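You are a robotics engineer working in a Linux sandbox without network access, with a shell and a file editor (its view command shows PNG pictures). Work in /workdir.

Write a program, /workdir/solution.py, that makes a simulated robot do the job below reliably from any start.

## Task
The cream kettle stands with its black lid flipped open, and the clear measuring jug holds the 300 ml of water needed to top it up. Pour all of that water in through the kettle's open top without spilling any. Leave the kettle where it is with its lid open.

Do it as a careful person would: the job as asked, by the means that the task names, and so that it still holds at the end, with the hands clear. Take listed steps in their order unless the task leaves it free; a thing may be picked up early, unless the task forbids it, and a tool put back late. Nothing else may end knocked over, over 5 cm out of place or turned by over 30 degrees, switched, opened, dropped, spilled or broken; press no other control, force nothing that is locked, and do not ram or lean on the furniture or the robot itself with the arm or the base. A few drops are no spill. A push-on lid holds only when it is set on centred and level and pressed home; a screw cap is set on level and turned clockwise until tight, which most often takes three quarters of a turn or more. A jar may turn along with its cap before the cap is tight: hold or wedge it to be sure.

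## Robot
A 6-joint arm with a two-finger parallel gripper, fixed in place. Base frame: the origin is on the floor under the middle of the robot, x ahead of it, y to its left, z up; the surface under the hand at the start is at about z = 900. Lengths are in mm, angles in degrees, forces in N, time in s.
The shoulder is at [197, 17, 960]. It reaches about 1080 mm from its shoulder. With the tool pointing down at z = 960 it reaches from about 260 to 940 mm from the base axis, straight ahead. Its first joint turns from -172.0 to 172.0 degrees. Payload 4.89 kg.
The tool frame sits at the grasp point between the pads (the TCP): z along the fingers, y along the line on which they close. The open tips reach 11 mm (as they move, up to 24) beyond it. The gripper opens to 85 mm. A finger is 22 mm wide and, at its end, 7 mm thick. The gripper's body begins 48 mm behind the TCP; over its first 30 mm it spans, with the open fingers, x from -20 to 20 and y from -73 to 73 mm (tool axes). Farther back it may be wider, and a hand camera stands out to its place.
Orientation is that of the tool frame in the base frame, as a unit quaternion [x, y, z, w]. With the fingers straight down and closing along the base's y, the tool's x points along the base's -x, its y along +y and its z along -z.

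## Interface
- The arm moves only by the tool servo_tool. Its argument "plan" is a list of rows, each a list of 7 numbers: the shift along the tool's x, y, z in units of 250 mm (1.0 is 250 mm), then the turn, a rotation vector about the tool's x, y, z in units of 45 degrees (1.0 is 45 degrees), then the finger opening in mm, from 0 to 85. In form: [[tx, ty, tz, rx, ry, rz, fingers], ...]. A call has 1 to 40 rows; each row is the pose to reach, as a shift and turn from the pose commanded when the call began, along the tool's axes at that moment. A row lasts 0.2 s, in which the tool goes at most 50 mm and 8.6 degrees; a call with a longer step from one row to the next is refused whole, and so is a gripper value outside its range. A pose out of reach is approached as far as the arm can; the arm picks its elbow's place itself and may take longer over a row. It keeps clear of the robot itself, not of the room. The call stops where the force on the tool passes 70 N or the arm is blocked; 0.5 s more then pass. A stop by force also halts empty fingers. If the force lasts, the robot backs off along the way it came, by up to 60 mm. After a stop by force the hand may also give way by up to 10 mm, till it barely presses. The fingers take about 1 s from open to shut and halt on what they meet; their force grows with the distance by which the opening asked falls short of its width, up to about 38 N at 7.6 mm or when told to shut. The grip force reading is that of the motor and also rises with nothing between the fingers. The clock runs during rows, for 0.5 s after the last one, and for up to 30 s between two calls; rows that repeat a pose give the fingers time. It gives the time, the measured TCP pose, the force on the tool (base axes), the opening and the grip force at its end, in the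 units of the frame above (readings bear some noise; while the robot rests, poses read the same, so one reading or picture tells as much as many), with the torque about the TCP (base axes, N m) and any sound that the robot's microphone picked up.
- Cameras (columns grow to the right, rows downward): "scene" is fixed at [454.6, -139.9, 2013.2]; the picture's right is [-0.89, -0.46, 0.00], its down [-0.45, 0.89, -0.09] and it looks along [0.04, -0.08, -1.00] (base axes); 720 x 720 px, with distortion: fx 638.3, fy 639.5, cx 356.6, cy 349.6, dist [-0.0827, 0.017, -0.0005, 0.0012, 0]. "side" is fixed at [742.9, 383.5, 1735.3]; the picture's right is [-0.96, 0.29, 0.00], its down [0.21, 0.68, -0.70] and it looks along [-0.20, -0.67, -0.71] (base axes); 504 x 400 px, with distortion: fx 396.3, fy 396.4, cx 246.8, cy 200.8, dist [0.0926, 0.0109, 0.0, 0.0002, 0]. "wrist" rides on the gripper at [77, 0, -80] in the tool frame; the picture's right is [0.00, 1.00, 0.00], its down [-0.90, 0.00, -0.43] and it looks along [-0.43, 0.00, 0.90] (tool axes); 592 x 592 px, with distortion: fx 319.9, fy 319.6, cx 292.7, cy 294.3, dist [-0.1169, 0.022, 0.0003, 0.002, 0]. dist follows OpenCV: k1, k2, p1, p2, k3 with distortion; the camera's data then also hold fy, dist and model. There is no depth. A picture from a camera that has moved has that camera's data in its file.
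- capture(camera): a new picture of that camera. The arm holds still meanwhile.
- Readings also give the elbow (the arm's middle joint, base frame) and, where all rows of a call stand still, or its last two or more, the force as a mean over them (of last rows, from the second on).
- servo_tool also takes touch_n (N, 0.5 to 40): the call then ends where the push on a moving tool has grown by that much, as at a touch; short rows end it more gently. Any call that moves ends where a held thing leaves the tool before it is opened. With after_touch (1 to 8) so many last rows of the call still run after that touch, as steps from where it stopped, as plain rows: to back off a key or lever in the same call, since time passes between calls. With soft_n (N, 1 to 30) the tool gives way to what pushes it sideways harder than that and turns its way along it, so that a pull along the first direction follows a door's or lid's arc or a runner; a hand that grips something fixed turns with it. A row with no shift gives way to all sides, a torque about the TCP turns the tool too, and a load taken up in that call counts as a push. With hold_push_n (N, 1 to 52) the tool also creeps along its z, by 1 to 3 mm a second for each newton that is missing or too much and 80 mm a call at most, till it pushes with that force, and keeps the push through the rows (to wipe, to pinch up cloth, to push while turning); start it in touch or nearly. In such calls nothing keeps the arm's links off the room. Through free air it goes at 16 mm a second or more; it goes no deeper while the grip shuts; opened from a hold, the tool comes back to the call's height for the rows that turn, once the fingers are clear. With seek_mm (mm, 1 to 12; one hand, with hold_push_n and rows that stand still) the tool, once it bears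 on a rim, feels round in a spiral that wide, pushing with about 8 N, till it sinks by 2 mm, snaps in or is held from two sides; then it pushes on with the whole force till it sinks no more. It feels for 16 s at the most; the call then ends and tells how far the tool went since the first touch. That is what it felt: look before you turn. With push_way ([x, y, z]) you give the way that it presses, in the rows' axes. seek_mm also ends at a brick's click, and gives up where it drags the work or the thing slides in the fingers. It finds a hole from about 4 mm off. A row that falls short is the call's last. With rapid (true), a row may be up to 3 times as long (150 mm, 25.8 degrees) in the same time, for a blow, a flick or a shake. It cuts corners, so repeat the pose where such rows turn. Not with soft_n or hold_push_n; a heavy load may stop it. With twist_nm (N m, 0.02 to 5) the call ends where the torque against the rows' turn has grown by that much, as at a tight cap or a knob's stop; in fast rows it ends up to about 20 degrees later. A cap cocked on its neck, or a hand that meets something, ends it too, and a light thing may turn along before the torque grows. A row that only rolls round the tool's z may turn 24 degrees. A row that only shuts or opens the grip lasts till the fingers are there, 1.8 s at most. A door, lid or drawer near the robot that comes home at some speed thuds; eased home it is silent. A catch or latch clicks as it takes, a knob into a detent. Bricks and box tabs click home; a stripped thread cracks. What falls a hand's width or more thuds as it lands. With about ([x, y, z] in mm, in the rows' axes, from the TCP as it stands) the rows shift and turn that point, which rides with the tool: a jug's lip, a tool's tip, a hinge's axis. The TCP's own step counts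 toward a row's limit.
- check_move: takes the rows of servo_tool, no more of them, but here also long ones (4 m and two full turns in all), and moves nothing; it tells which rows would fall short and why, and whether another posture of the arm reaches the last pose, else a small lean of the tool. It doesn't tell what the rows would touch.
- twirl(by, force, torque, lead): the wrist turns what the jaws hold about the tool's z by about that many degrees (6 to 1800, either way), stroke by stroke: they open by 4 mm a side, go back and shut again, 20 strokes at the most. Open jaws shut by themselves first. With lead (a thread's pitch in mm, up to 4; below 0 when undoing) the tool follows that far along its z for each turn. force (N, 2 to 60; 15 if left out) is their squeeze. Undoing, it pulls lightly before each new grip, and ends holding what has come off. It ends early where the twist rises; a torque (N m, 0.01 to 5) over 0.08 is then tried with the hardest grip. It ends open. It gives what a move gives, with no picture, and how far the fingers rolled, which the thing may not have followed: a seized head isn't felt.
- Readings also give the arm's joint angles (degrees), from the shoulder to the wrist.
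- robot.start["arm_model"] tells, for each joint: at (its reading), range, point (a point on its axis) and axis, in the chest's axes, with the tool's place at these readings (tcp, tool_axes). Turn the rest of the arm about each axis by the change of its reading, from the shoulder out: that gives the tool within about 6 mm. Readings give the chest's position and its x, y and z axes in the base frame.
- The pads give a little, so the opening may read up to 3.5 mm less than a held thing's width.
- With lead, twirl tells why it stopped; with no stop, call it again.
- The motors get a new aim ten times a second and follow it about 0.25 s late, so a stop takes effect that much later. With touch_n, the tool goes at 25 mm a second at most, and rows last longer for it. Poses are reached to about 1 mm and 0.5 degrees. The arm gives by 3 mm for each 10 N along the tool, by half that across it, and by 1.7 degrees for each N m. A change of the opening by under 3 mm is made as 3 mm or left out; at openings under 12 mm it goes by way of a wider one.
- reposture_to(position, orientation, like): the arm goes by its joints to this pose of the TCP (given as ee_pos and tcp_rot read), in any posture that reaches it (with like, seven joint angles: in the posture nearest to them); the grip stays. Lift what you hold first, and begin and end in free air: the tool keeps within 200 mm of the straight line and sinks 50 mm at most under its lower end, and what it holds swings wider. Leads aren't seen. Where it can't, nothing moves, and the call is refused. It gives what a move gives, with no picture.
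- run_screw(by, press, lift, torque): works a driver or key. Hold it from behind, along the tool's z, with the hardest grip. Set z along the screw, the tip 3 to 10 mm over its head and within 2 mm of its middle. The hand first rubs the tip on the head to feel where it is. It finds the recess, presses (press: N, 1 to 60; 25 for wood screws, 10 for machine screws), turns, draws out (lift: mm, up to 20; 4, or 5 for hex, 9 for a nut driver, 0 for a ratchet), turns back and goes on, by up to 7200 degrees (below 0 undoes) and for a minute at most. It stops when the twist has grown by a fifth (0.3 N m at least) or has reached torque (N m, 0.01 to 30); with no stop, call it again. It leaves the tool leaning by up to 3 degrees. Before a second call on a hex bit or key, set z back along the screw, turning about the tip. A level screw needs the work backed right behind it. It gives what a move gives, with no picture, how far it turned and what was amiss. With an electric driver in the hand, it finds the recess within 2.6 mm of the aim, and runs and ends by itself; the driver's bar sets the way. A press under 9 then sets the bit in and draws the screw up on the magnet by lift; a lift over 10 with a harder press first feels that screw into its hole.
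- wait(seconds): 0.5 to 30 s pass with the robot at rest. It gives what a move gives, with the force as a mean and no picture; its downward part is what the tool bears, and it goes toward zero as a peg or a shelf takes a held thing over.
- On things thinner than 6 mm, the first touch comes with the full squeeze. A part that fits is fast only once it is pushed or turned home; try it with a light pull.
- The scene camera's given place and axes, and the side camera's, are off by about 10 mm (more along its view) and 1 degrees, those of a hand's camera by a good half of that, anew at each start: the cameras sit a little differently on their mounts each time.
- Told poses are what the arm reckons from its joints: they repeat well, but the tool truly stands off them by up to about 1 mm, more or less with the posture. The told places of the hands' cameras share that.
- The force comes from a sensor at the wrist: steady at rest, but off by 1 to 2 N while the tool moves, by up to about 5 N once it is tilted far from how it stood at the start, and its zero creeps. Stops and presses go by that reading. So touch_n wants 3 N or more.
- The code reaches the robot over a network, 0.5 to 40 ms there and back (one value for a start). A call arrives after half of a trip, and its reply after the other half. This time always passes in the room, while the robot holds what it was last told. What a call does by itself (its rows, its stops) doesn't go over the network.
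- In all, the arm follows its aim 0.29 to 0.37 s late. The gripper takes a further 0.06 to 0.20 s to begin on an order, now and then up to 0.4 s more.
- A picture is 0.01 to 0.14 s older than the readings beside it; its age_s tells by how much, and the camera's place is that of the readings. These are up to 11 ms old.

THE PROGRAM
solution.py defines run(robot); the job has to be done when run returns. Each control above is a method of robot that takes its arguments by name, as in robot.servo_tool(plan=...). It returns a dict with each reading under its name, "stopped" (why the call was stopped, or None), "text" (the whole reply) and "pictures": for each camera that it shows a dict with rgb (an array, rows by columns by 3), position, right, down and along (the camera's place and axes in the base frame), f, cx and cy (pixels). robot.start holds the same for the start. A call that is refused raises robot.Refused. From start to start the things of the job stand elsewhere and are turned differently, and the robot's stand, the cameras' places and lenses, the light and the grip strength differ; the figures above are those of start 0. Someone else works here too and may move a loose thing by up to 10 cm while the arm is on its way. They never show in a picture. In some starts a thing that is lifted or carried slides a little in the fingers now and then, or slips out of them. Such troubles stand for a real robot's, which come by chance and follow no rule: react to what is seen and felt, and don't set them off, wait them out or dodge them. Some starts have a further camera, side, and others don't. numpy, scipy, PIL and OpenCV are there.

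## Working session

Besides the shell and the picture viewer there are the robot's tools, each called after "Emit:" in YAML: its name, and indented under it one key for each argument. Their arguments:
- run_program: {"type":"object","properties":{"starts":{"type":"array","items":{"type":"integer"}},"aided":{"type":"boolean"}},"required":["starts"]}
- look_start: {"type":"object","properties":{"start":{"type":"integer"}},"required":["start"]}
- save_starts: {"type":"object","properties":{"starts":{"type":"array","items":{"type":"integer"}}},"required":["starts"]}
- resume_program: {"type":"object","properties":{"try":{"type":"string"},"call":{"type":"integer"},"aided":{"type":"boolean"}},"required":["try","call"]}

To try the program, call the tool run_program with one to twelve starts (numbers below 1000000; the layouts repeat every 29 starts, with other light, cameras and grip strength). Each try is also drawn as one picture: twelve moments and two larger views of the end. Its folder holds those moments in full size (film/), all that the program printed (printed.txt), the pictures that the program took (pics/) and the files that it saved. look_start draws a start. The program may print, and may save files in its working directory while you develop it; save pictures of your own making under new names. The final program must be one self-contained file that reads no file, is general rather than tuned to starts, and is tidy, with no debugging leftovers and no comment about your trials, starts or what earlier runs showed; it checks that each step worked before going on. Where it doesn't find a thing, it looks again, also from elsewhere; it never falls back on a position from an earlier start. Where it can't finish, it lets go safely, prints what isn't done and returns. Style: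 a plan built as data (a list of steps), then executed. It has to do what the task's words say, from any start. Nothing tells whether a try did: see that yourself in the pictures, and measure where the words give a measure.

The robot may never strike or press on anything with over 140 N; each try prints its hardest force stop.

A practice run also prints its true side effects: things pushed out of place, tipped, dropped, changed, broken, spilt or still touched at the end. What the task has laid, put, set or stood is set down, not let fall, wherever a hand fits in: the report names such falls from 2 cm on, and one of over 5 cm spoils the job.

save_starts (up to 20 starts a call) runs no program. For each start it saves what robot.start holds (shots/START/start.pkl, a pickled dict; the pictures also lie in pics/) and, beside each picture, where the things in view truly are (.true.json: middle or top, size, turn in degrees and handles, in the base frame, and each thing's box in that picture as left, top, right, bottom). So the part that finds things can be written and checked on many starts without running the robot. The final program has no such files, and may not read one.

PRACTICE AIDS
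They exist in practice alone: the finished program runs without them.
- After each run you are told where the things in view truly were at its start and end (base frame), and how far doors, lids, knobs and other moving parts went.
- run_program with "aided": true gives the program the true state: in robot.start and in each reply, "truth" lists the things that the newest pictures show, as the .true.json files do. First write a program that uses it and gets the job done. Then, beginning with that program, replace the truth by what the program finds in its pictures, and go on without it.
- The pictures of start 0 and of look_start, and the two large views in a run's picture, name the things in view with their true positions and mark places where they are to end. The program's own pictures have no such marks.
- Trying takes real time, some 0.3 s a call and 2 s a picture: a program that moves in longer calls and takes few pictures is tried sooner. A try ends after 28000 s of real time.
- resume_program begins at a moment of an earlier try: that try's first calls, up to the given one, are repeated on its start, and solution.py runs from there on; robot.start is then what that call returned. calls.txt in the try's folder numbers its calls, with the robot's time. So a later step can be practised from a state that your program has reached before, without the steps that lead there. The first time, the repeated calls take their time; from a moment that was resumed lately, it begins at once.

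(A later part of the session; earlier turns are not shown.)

```bash
cd /workdir && cat src/c_room.py src/d_plan.py
```

```text
# ---------------------------------------------------------------- the room

def from_box(points, low, high):
    return np.linalg.norm(np.maximum(np.maximum(low - points, points - high), 0), axis=-1)


class Room:
    """What stands in the way. Space is free where the bare counter was seen through it."""

    CELL = 8.0
    CORNER = np.array([0.0, -800.0, COUNTER])
    SIZE = (160, 175, 45)
    TALLEST = 200           # taken for clutter whose top wasn't seen
    SHELF = (240, 560)      # depth and height of the wall shelf over the counter

    def __init__(self, views):
        self.cells = self.CORNER + self.CELL * np.moveaxis(np.indices(self.SIZE), 0, -1)
        self.height = np.full(self.SIZE[:2], float(self.TALLEST))
        for level in range(int(self.TALLEST / self.CELL), -1, -1):
            for view in views:
                self.height[view.sample("wood", self.cells[:, :, level]) > 0.99] = level * self.CELL
        labels, count = ndimage.label(ndimage.binary_opening(self.height == 0, iterations=2))
        if not count:
            raise Unseen("the counter isn't in sight")
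        self.bare = self.cells[:, :, 0][labels == 1 + np.bincount(labels.ravel())[1:].argmax()]
        corners = cv2.boxPoints(cv2.minAreaRect(self.bare[:, :2].astype(np.float32)))
        sides = np.c_[corners[1:3] - corners[:2], [0, 0]]
        across = unit(min(sides, key=np.linalg.norm))
        self.inward = across * np.sign(across @ self.bare.mean(0))
        self.front, self.wall = np.percentile(self.bare @ self.inward, [0.1, 99.9])
        self.kettle = self.distance = None

    def spots(self):
        """Places on the counter, a few mm apart."""
        spots = np.mgrid[0:1280:4.0, -800:600:4.0].reshape(2, -1).T
        hull = cv2.convexHull(self.bare[:, :2].astype(np.float32))
        return spots[[cv2.pointPolygonTest(hull, tuple(spot), True) > 30 for spot in spots]]

    def furnish(self, kettle, jug):
        """Kettle and jug have shapes of their own; all else is clutter."""
        self.kettle = kettle
        floor, height = self.cells[:, :, 0], ndimage.grey_closing(self.height, 3)
        for pose, radius, reach in ((kettle, 105, 150), (jug, 70, 110)):
            p = apply(np.linalg.inv(pose), floor)
            handle = from_box(p, [0, 0, 0], [reach - 25, 0, 0]) < 25
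            height[(np.hypot(p[..., 0], p[..., 1]) < radius) | handle] = 0
        height[floor @ self.inward < self.front + 3 * self.CELL] = 0
        solid = self.cells[..., 2] - COUNTER < ndimage.grey_opening(height, 2)[..., None]
        self.distance = ndimage.distance_transform_edt(~solid) * self.CELL

    def clearance(self, points):
        """The distance from each point to the nearest obstacle."""
        index = np.moveaxis((points - self.CORNER) / self.CELL, -1, 0)
        clutter = ndimage.map_coordinates(self.distance, index, order=1, mode="nearest")
        depth, z = points @ self.inward, points[..., 2] - COUNTER
        counter = np.hypot(np.maximum(self.front - depth, 0), np.maximum(z, 0))
        shelf = np.hypot(np.maximum(self.wall - self.SHELF[0] - depth, 0),
                         np.maximum(self.SHELF[1] - z, 0))
        p = apply(np.linalg.inv(self.kettle), points)
        radius = np.interp(z, [25, 30, 212], [89, 78, 61])
        body = np.hypot(np.maximum(np.hypot(p[..., 0], p[..., 1]) - radius, 0), np.maximum(z - 213, 0))
        spout = from_box(p, [-79, -22, 170], [0, 22, 213])
        handle = from_box(p, [0, -13, 38], [141, 13, 209])
        lid = from_box(p, [42, -58, 212], [82, 58, 335])
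        return np.min([clutter, counter, self.wall - depth, shelf, body, spout, handle, lid], 0)


# ------------------------------------------------------------------- paths

HUB = (430, 60, 1300)                   # free air, where the wrist may turn over
UPRIGHT = (-15, 0, 70, 65, 90, 0)       # posture for looking and for the top grip
FLIPPED = (-15, 0, 110, 0, -110, 15)    # posture for the side grip
CAMERA = np.array([77, 0, -80])
RIM = 212                               # of the kettle
LIP = np.array([-72, 0, 143])           # of the jug
TILTS, LIP_OVER_RIM = (45, 60, 70, 85, 103), (88, 52, 38, 25, 25)

# pose: of the tool on the jug; width: least and most that the handle reads; back: length of the approach
Grip = namedtuple("Grip", "pose posture opening width back")

SIDE_GRIP = Grip(shift([95, 0, 92]) @ turn(X * 70) @ frame(np.c_[Y, X, -Z]) @ shift(-12 * Z),
                 FLIPPED, 24, (6, 15), 70)
TOP_GRIPS = [Grip(shift([90, 0, 108]) @ turn(Z * roll) @ turn(X * 180), UPRIGHT, 46, (17, 26), 140)
             for roll in (180, 0)]


def lookout(target, distance, heading, lean):
    """The tool's pose for a look at the target, along a line that leans toward the heading."""
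    axes = (turn(Z * heading) @ turn(Y * (192 - lean)))[:3, :3]
    sight = apply(turn(Z * heading) @ turn(-Y * lean), -Z)
    return frame(axes, target - distance * sight - axes @ CAMERA)


def at_hub(pose):
    return frame(pose[:3, :3], HUB)


def raised(pose):
    return shift(Z * max(0, COUNTER + 250 - pose[2, 3])) @ pose


def way_out(tool, grip):
    clear = tool @ shift(-grip.back * Z)
    return [tool, clear, raised(clear), at_hub(tool)]


def swivelling(start, end, angle, share):
    """The jug's poses as it turns by a share of the angle, slides to the end and turns by the rest."""
    first, last = (np.r_[pose[:2, 3], yaw_of(start) + angle * share] for pose in (start, end))
    corners = [first - (0, 0, angle * share), first, last, last + (0, 0, angle * (1 - share))]
    poses = [start]
    for a, b in zip(corners, corners[1:]):
        size = max(np.linalg.norm((b - a)[:2]) / 6, abs(b - a)[2] / 3.5)
        poses += [standing(*(a + (b - a) * s)) for s in easing(size + 2) if size > 0.1]
    return poses


def pouring(kettle, heading, tilt):
    """The jug's pose with its lip over the kettle's opening."""
    lip = kettle[:3, 3] - 10 * toward(heading) + Z * (RIM + np.interp(tilt, TILTS, LIP_OVER_RIM))
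    return shift(lip) @ turn(Z * (heading + 180)) @ turn(-Y * tilt) @ shift(-LIP)


def carrying(jug, kettle, heading):
    """The jug's poses: lifted, with the kettle in view, and tipped beside the kettle."""
    ready = standing(*(kettle[:3, 3] + 250 * toward(heading + 90))[:2], heading + 180)
    aside = 70 * toward(heading + 90) - 30 * toward(heading) + 10 * Z
    return [shift(Z * RIM) @ jug, shift(Z * RIM) @ ready,
            shift(aside) @ pouring(kettle, heading, TILTS[0] - 10)]


JUG_SKIN = np.r_[ring(58, 30, 16), ring(57, 85, 16), ring(60, 144, 16), [LIP],
                 curve([(70, 0, 138), (100, 0, 134), (102, 0, 32)], 7)]


def hand_balls(opening):
    """Centres and radii of balls that cover the hand, in the tool's frame."""
    finger = [(opening / 2 + 5, 14, 12), (opening / 2 + 5, -8, 12), (opening / 2 + 26, -28, 16),
              (54, -60, 22)]
    return np.array([(0, side * y, z, r) for y, z, r in finger for side in (1, -1)]
                    + [(0, 0, z, 42) for z in (-75, -110, -150, -190)]
                    + [(-30, 0, -92, 28), (77, 0, -88, 22)])


class Chain:
    """The arm's kinematics."""

    def __init__(self, start):
        model = start["arm_model"]
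        chest = frame(np.transpose(start["chest axes"]), start["chest position"])
        self.real = np.any(model["axis"], axis=1)
        self.at, self.limits, points, axes = (np.array(model[key], float)[self.real]
                                              for key in ("at", "range", "point", "axis"))
        self.points, self.axes = apply(chest, points), unit(axes @ chest[:3, :3].T)
        self.tool = measured(start)

    def forward(self, joints):
        pose, points, axes = np.eye(4), [], []
        for point, axis, angle in zip(self.points, self.axes, joints - self.at):
            points.append(apply(pose, point))
            axes.append(pose[:3, :3] @ axis)
            link = turn(axis * angle)
            link[:3, 3] = point - link[:3, :3] @ point
            pose = pose @ link
        return pose @ self.tool, np.array(points), np.array(axes)

    def solve(self, goal, joints):
        """The joints for a pose, nearest to the given ones; None where there are none."""
        for _ in range(15):
            tool, points, axes = self.forward(joints)
            spin = Rotation.from_matrix(goal[:3, :3] @ tool[:3, :3].T).as_rotvec()
            error = np.r_[(goal[:3, 3] - tool[:3, 3]) / 300, spin]
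            if np.linalg.norm(error) < 3e-3:
                return joints
            jacobian = np.c_[np.cross(axes, tool[:3, 3] - points) / 300, axes].T
            change = np.linalg.solve(jacobian.T @ jacobian + 1e-4 * np.eye(6), jacobian.T @ error)
            joints = joints + np.degrees(change) / max(1, abs(change).max() / 0.4)
        return None

    def settle(self, goal, posture):
        """The joints for a pose, in that posture."""
        joints = np.array(posture, float)
        for pose in glide(self.forward(joints)[0], goal, 150, 30):
            joints = self.solve(pose, joints)
            if joints is None:
                break
        return joints

    def comfortable(self, joints):
        """Off the joints' limits, and neither elbow nor wrist stretched straight."""
        return (joints is not None and joints[2] > 15 and 15 < abs(joints[4]) < 165
                and np.all(abs(joints - self.limits.mean(1)) < np.diff(self.limits)[:, 0] / 2 - 6))

    def link_centres(self, joints):
        _, p, axes = self.forward(joints)
        return curve([p[1], p[2] + 130 * axes[2], *p[2:]], 24)


class Planner:
    """Chooses grips and paths that the arm can follow without touching anything."""

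    def __init__(self, chain, room):
        self.chain, self.room = chain, room

    @staticmethod
    def traced(path):
        return np.array([path[0]] + [pose for a, b in zip(path, path[1:])
                                     for pose in glide(a, b, 35, 12)])

    def gaps(self, poses, points):
        return self.room.clearance(points @ poses[:, :3, :3].transpose(0, 2, 1) + poses[:, None, :3, 3])

    def jug_passes(self, path, margin):
        gaps = self.gaps(self.traced(path), JUG_SKIN).min(1)
        return gaps.min() >= min(margin, gaps[0] - 2, gaps[-1] - 2 if path[-1][2, 2] > 0.99 else margin)

    def arm_passes(self, path, posture, opening, margin):
        """Whether the tool can follow a path that starts at the hub."""
        poses, balls = self.traced(path), hand_balls(opening)
        if (self.gaps(poses, balls[:, :3]) - balls[:, 3]).min() < margin:
            return False
        joints, links = self.chain.settle(poses[0], posture), []
        for pose in poses:
            joints = None if joints is None else self.chain.solve(pose, joints)
            if not self.chain.comfortable(joints):
                return False
            links.append(self.chain.link_centres(joints))
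        return self.room.clearance(np.array(links)).min() >= 55 + margin

    def possible(self, grip, moves, margin):
        """Whether the jug can be gripped at the first of these poses and moved through the others."""
        path = way_out(moves[0] @ grip.pose, grip)[::-1] + [jug @ grip.pose for jug in moves[1:]]
        if grip.posture == UPRIGHT:
            path += way_out(path[-1], grip)
        return self.jug_passes(moves, margin) and self.arm_passes(path, grip.posture, grip.opening, margin)

    def heading(self, jug, margin):
        """A direction to pour along after a side grip, or None."""
        kettle = self.room.kettle
        if not self.possible(SIDE_GRIP, [jug], margin):
            return None
        for heading in yaw_of(kettle) + np.array([5, 20, -10, 35]):
            moves = [jug, *carrying(jug, kettle, heading), *(pouring(kettle, heading, t) for t in TILTS)]
            if self.possible(SIDE_GRIP, moves, margin):
                return heading
        return None

    def swivel(self, start, end, margin):
        """A top grip and the poses that take the jug from start to end, or None."""
        short = wrap(yaw_of(end) - yaw_of(start))
        for angle, share in itertools.product((short, short - np.copysign(360, short)), (1, 0, 0.5)):
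            moves = swivelling(start, end, angle, share)
            for grip in TOP_GRIPS:
                if self.possible(grip, moves[:-1:3] + moves[-1:], margin):
                    return grip, moves
        return None

    def staging(self, jug, margin):
        """The least swivel after which the jug can be taken from the side, or None."""
        options = [(x, y, skew) for x, y in itertools.product(range(-450, 451, 30), repeat=2)
                   for skew in (0, 20, -20, 45, -45, 90)]
        for x, y, skew in sorted(options, key=lambda o: np.hypot(*o[:2]) + abs(o[2])):
            end = standing(*(jug[:2, 3] + (x, y)), yaw_of(self.room.kettle) + 180 + skew)
            on_counter = end[:3, 3] @ self.room.inward > self.room.front + 80
            if (on_counter and self.gaps(end[None], JUG_SKIN).min() > margin + 6
                    and self.heading(end, margin + 6) is not None):
                swivel = self.swivel(jug, end, margin)
                if swivel:
                    return swivel
        return None


def measured(reading):
    return frame(Rotation.from_quat(reading["tcp_rot"]).as_matrix(), reading["ee_pos"])
```

```bash
cd /workdir && cat src/e_job.py src/z_hooks.py; ls dev runs
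```

```text
# ----------------------------------------------------------------- the arm

FREE, NEAR, CARRY, GENTLE = (35, 4), (10, 3), (14, 2.5), (4, 0.7)    # mm and degrees per row


class Arm:
    """Moves the tool to poses in the base frame."""

    def __init__(self, robot):
        self.robot, self.chain = robot, Chain(robot.start)
        self.reading, self.aim, self.opening = robot.start, measured(robot.start), 85

    def follow(self, poses, **options):
        """Go through the poses. A stop is a setback, unless a touch was asked for."""
        for i in range(0, len(poses), 40):
            part = poses[i:i + 40]
            steps = (step_between(self.aim, pose) for pose in part)
            rows = [np.r_[move / 250, spin / 45, self.opening].tolist() for move, spin in steps]
            self.reading = self.robot.servo_tool(plan=rows, **options)
            stopped, reached = self.reading["stopped"], measured(self.reading)
            short = np.any(gap(part[-1], reached) > (8, 4))
            self.aim = reached if stopped or short else part[-1]
            if stopped and "touch_n" in options:
                return False
            if stopped or short:
                raise Setback(f"the arm stopped short ({stopped or 'out of reach'})")
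        return True

    def move(self, pose, speed=FREE, **options):
        return self.follow(glide(self.aim, pose, *speed) + [pose], **options)

    def fingers(self, opening):
        self.opening = opening
        self.follow([self.aim] * 5)

    def face(self, pose, posture):
        """At the hub, take up a pose's orientation in that posture."""
        self.move(at_hub(self.aim))
        joints = self.chain.settle(at_hub(pose), posture)
        like = np.zeros(len(self.chain.real))
        like[self.chain.real] = posture if joints is None else joints
        self.reading = self.robot.reposture_to(
            position=list(HUB), orientation=Rotation.from_matrix(pose[:3, :3]).as_quat().tolist(),
            like=like.tolist())
        self.aim = measured(self.reading)
        if np.any(gap(self.aim, at_hub(pose)) > (8, 4)):
            raise Setback("the wrist didn't come round")

    def load(self):
        """The downward force on the tool, at rest."""
        self.reading = self.robot.wait(seconds=1.0)
        return -self.reading["contact_force"][2]

    def picture(self):
        return self.robot.capture(camera="wrist")["pictures"]["wrist"]


# ----------------------------------------------------------------- the job

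# Where to look from at first, and where else: target on the counter, distance, heading, lean.
LOOKOUTS = [((620, -80), 600, 25, 28), ((560, -140), 560, -15, 18), ((620, -80), 600, -45, 28),
            ((540, -200), 600, -75, 30), ((660, 80), 560, -10, 25), ((480, -300), 560, -45, 25)]
SEEN = {"jug": 0.2, "kettle": 0.3}      # least scores of a fit that is believed
EMPTY_JUG = 1.6                         # more than the empty jug weighs


class Job:
    def __init__(self, robot):
        self.arm = Arm(robot)
        self.mount = self.planner = self.jug = self.kettle = self.heading = None
        self.home = None            # where the jug stood before it was swivelled
        self.grip = None            # the grip whose fingers are at the handle
        self.way_back = []          # the tool's poses that led from the counter to where the jug is now
        self.tare = self.water = 0.0
        self.poured = False

    def look(self):
        return View(self.arm.picture(), self.mount)

    def survey(self):
        views, trouble = [], None
        for target, *aspect in LOOKOUTS:
            pose = lookout(np.r_[target, COUNTER], *aspect)
            if not views:
                self.arm.opening = 85
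                self.arm.face(pose, UPRIGHT)
            self.arm.move(pose)
            views.append(View(self.arm.picture()))
            if len(views) >= 3:
                try:
                    self.recognise(views)
                    return self.inspect(views)
                except Unseen as error:
                    trouble = error
        raise trouble

    def recognise(self, views):
        self.mount = calibrate(views)
        room = Room(views)
        spots = room.spots()
        self.kettle = believed("kettle", *find(KETTLE, views[-3:], spots))
        self.jug = believed("jug", *find(JUG, views[-3:], spots))
        room.furnish(self.kettle, self.jug)
        self.planner = Planner(self.arm.chain, room)

    def inspect(self, views):
        """Look at the jug from two sides, near by."""
        centre, close = apply(self.jug, 80 * Z), []
        ahead = azimuth_of(self.planner.room.inward)
        for headings in ((-45, -25, 0), (70, 45, 25)):
            for heading in headings:
                pose = lookout(centre, 360, ahead + heading, 22)
                path = [at_hub(self.arm.aim), self.arm.aim, pose, at_hub(pose)]
                if self.planner.arm_passes(path, UPRIGHT, 85, 15):
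                    self.arm.move(pose)
                    close.append(self.look())
                    break
        self.mount = calibrate(views + close)
        self.jug = believed("jug", *refine(JUG, self.jug, close or views))
        self.kettle = believed("kettle", *refine(KETTLE, self.kettle, views))
        room = Room(views + close)
        room.furnish(self.kettle, self.jug)
        self.planner = Planner(self.arm.chain, room)

    def confirm_jug(self, mm, degrees):
        """See that the jug stands where it should, and note where exactly."""
        pose, score = refine(JUG, self.jug, [self.look()])
        if score < SEEN["jug"] or np.any(gap(pose, self.jug) > (mm, degrees)):
            raise Setback("the jug isn't where it was")
        self.jug = pose

    def grasp(self, grip):
        _, before, above, _ = way_out(self.jug @ grip.pose, grip)
        self.arm.opening = grip.opening
        self.arm.face(above, grip.posture)
        self.arm.move(above)
        if not self.arm.move(before, NEAR, touch_n=8):
            raise Setback("the hand met something")
        self.confirm_jug(12, 10)
        self.tare = self.arm.load()
        self.arm.move(self.jug @ grip.pose @ shift(-50 * Z), NEAR)
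        self.grip = grip
        if not self.arm.move(self.jug @ grip.pose, NEAR, touch_n=5):
            raise Setback("the fingers met something")
        self.arm.fingers(0)
        self.check_hold()

    def check_hold(self):
        least, most = self.grip.width
        if not least < self.arm.reading["width"] < most:
            self.way_back = []
            raise Setback("the handle isn't between the fingers")

    def release(self):
        """Let go of the standing jug and look at it from where the fingers are clear."""
        self.withdraw()
        self.confirm_jug(25, 15)
        self.arm.move(raised(self.arm.aim), CARRY)

    def withdraw(self):
        grip, self.grip = self.grip, None
        self.arm.fingers(grip.opening)
        self.arm.move(self.arm.aim @ shift(-grip.back * Z), NEAR)

    def slide(self, grip, moves):
        self.grasp(grip)
        correction = self.jug[:3, 3] - moves[0][:3, 3], wrap(yaw_of(self.jug) - yaw_of(moves[0]))
        shares = np.linspace(1, 0, len(moves))
        self.arm.follow([shift(correction[0] * s) @ jug @ turn(Z * correction[1] * s) @ grip.pose
                         for jug, s in zip(moves, shares)])
        self.check_hold()
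        self.jug = moves[-1]
        self.release()

    def present_handle(self):
        if self.planner.heading(self.jug, 10) is not None:
            return
        swivel = self.planner.staging(self.jug, 10) or self.planner.staging(self.jug, 3)
        if not swivel:
            raise Setback("there is no room to take the jug")
        home = self.jug if self.home is None else self.home
        self.slide(*swivel)
        self.home = home

    def take_jug(self):
        self.heading = self.planner.heading(self.jug, 3)
        if self.heading is None:
            raise Setback("there is no room to take the jug")
        self.grasp(SIDE_GRIP)

    def carry(self, jug, speed=CARRY):
        self.way_back.append(self.arm.aim)
        self.arm.move(jug @ SIDE_GRIP.pose, speed)
        self.check_hold()

    def carry_back(self, depth):
        while len(self.way_back) > depth:
            self.arm.move(self.way_back[-1], CARRY)
            self.way_back.pop()
            self.check_hold()

    def lift_jug(self):
        self.carry(shift(30 * Z) @ self.jug, GENTLE)
        weight = self.arm.load() - self.tare
        print(f"the jug weighs {weight:.1f} N")
        if weight < 0.4:
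            raise Setback("the jug didn't come up")
        self.water = weight - EMPTY_JUG

    def bring_to_kettle(self):
        for jug in carrying(self.jug, self.kettle, self.heading)[:2]:
            self.carry(jug)
        self.confirm_kettle()

    def confirm_kettle(self):
        pose, score = refine(KETTLE, self.kettle, [self.look()])
        if score < SEEN["kettle"] or gap(pose, self.kettle)[0] > 12:
            raise Setback("the kettle isn't where it was")

    def pour(self):
        depth, full = len(self.way_back), self.arm.load()
        for linger in (3, 6):
            self.carry(carrying(self.jug, self.kettle, self.heading)[2])
            self.carry(pouring(self.kettle, self.heading, TILTS[0]), NEAR)
            self.tip(TILTS[0], TILTS[-1], 0.6)
            self.arm.robot.wait(seconds=linger)
            self.tip(TILTS[-1], TILTS[0], 2.5)
            self.carry_back(depth)
            gone = full - self.arm.load()
            print(f"{gone:.1f} N of water have been poured")
            if gone > self.water:
                self.poured = True
                return self.confirm_kettle()
        raise Setback("water is left in the jug")

    def tip(self, start, end, rate):
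        tilts = np.linspace(start, end, int(abs(end - start) / rate) + 2)[1:]
        self.arm.follow([pouring(self.kettle, self.heading, t) @ SIDE_GRIP.pose for t in tilts])
        self.check_hold()

    def set_down(self):
        """Lower the jug till the counter bears it; it may have slid in the fingers."""
        self.carry_back(1)
        lowest, hanging = shift(-8 * Z) @ self.way_back[0], self.arm.load()
        for _ in range(4):
            touched = not self.arm.move(lowest, (2.5, 1), touch_n=4)
            if hanging - self.arm.load() > 1.5 or not touched:
                break
        self.way_back = []

    def put_down(self):
        self.set_down()
        self.release()

    def swivel_back(self):
        if self.home is None or np.all(gap(self.jug, self.home) < (10, 8)):
            return
        swivel = self.planner.swivel(self.jug, self.home, 2)
        if not swivel:
            raise Setback("there is no room to swivel the jug back")
        self.slide(*swivel)

    def stand_clear(self):
        """From any state: set the jug down, let go of it and go back to the hub."""
        if self.way_back:
            self.set_down()
        if self.grip:
            self.withdraw()
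        self.arm.move(raised(self.arm.aim), CARRY)
        self.arm.move(at_hub(self.arm.aim))


def believed(name, pose, score):
    if score < SEEN[name]:
        raise Unseen(f"the {name} wasn't found")
    return pose


# needs_water: left out when the plan is taken up again after the water has been poured
Step = namedtuple("Step", "aim action needs_water")

PLAN = [
    Step("find the jug and the kettle", Job.survey, False),
    Step("swivel the jug's handle within reach", Job.present_handle, True),
    Step("take the jug by its handle", Job.take_jug, True),
    Step("lift and weigh the jug", Job.lift_jug, True),
    Step("bring the jug to the kettle", Job.bring_to_kettle, True),
    Step("pour the water into the kettle", Job.pour, True),
    Step("set the jug down", Job.put_down, True),
    Step("swivel the jug back", Job.swivel_back, False),
    Step("take the hand clear", Job.stand_clear, False),
]


def run(robot):
    job, troubles = Job(robot), (Setback, robot.Refused)
    for _ in range(5):
        steps = [step for step in PLAN if not (step.needs_water and job.poured)]
        try:
            while steps:
                steps[0].action(job)
                steps.pop(0)
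            print("Done: the water is in the kettle.")
            return
        except troubles as trouble:
            print(f"Couldn't {steps[0].aim}: {trouble}.")
        for _ in range(3):
            try:
                job.stand_clear()
                break
            except troubles as trouble:
                print(f"Couldn't stand clear: {trouble}.")
        else:
            break
    print("Not done: " + "; ".join(step.aim for step in steps) + ".")


# ======== development hooks (not part of the final program)
import pickle as _pk
np.set_printoptions(precision=1, suppress=True, linewidth=200)
_LOG, _T, _OUT = [], {}, open('trace.txt', 'w')
def _say(*a): print(*a, file=_OUT, flush=True)
def _tj():
    j = _T.get('measuring jug')
    if not j: return None
    c = np.array(j['centre']) - 14.3 * toward(j['yaw']); return standing(c[0], c[1], j['yaw'])
def _tk():
    k = _T.get('kettle')
    if not k: return None
    c = np.array(k['centre']) - 31.5 * toward(k['yaw']); return standing(c[0], c[1], k['yaw'])
def _err(P, G):
    if G is None: return None
    m, r = step_between(G, P); return np.r_[m[:2], r[2]]
class _Spy:
    def __init__(s, r): s.r = r; s.start = r.start; s.Refused = r.Refused; s.last = r.start; s.n = 0
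    def __getattr__(s, name):
        def call(**kw):
            x = getattr(s.r, name)(**kw); s.n += 1
            for t in x.get('truth') or []: _T[t['name']] = t
            if name == 'capture':
                _LOG.append(dict(n=s.n, step=_T.get('step'), pic=x['pictures'][kw['camera']], tool=measured(s.last), truth=dict(_T), width=s.last['width']))
            else:
                s.last = x; j = _T.get('measuring jug'); extra = ''
                if j: extra = f"jug {j['centre']} y{j['yaw']} t{j['tilt']} intool {apply(np.linalg.inv(measured(x)), j['handles'][0])}"
                _say(f"  {s.n} {name[:5]}{len(kw.get('plan', []))} t{x['time']} p{x['ee_pos']} F{x['contact_force']} M{x['torque']} w{x['width']} q{np.round(np.delete(x['joint angles'], 2))} {extra} {x['stopped'] or ''}")
            return x
        return call
_refine = refine
def refine(shape, pose, views):
    p, s = _refine(shape, pose, views)
    if len(views) != 3:
        _say('  fit', shape.channel, len(views), f'score {s:.2f} moved', _err(p, pose), 'err', _err(p, _tj() if shape is JUG else _tk()))
        if _LOG: _LOG[-1].setdefault('fits', []).append((shape.channel, pose, p, s, views[-1].pose))
    return p, s
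_believed = believed
def believed(name, pose, score):
    _say('  found', name, f'{score:.2f}', pose[:2, 3], round(yaw_of(pose)), 'err', _err(pose, _tj() if name == 'jug' else _tk()))
    return _believed(name, pose, score)
def _wrap(step):
    def action(job):
        _T['step'] = step.aim; _say('STEP', step.aim)
        try: step.action(job)
        except Exception as e: _say('EXC', repr(e)); raise
    return step._replace(action=action)
PLAN = [_wrap(s) for s in PLAN]
_run = run
def run(robot):
    for t in robot.start.get('truth') or []: _T[t['name']] = t
    try: _run(_Spy(robot))
    finally: _pk.dump(_LOG, open('log.pkl', 'wb'))
dev:
base.py
cal.py
common.py
crop.py
dump.py
e1.py
e2.py
e3.py
e4.py
e5.py
e6.py
geo.py
jm.py
kin.py
lg.py
list.py
mount.py
sheet.py
t1.py
t2.py
tr.py
v1.py
v2.py
v3.py
v4.py
v5.py
w1.py
w2.py
w3.py
w4.py
w5.py
w6.py
w7.py
w8.py

runs:
003_start1
004_start6
005_start1
006_start1
007_start6
008_start18
008_start33
008_start35
008_start37
008_start4
008_start47
008_start7
008_start8
009_start0
009_start11
009_start13
009_start15
009_start2
009_start20
009_start22
009_start25
009_start26
009_start27
009_start5
009_start6
010_start1
010_start6
011_start6
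```

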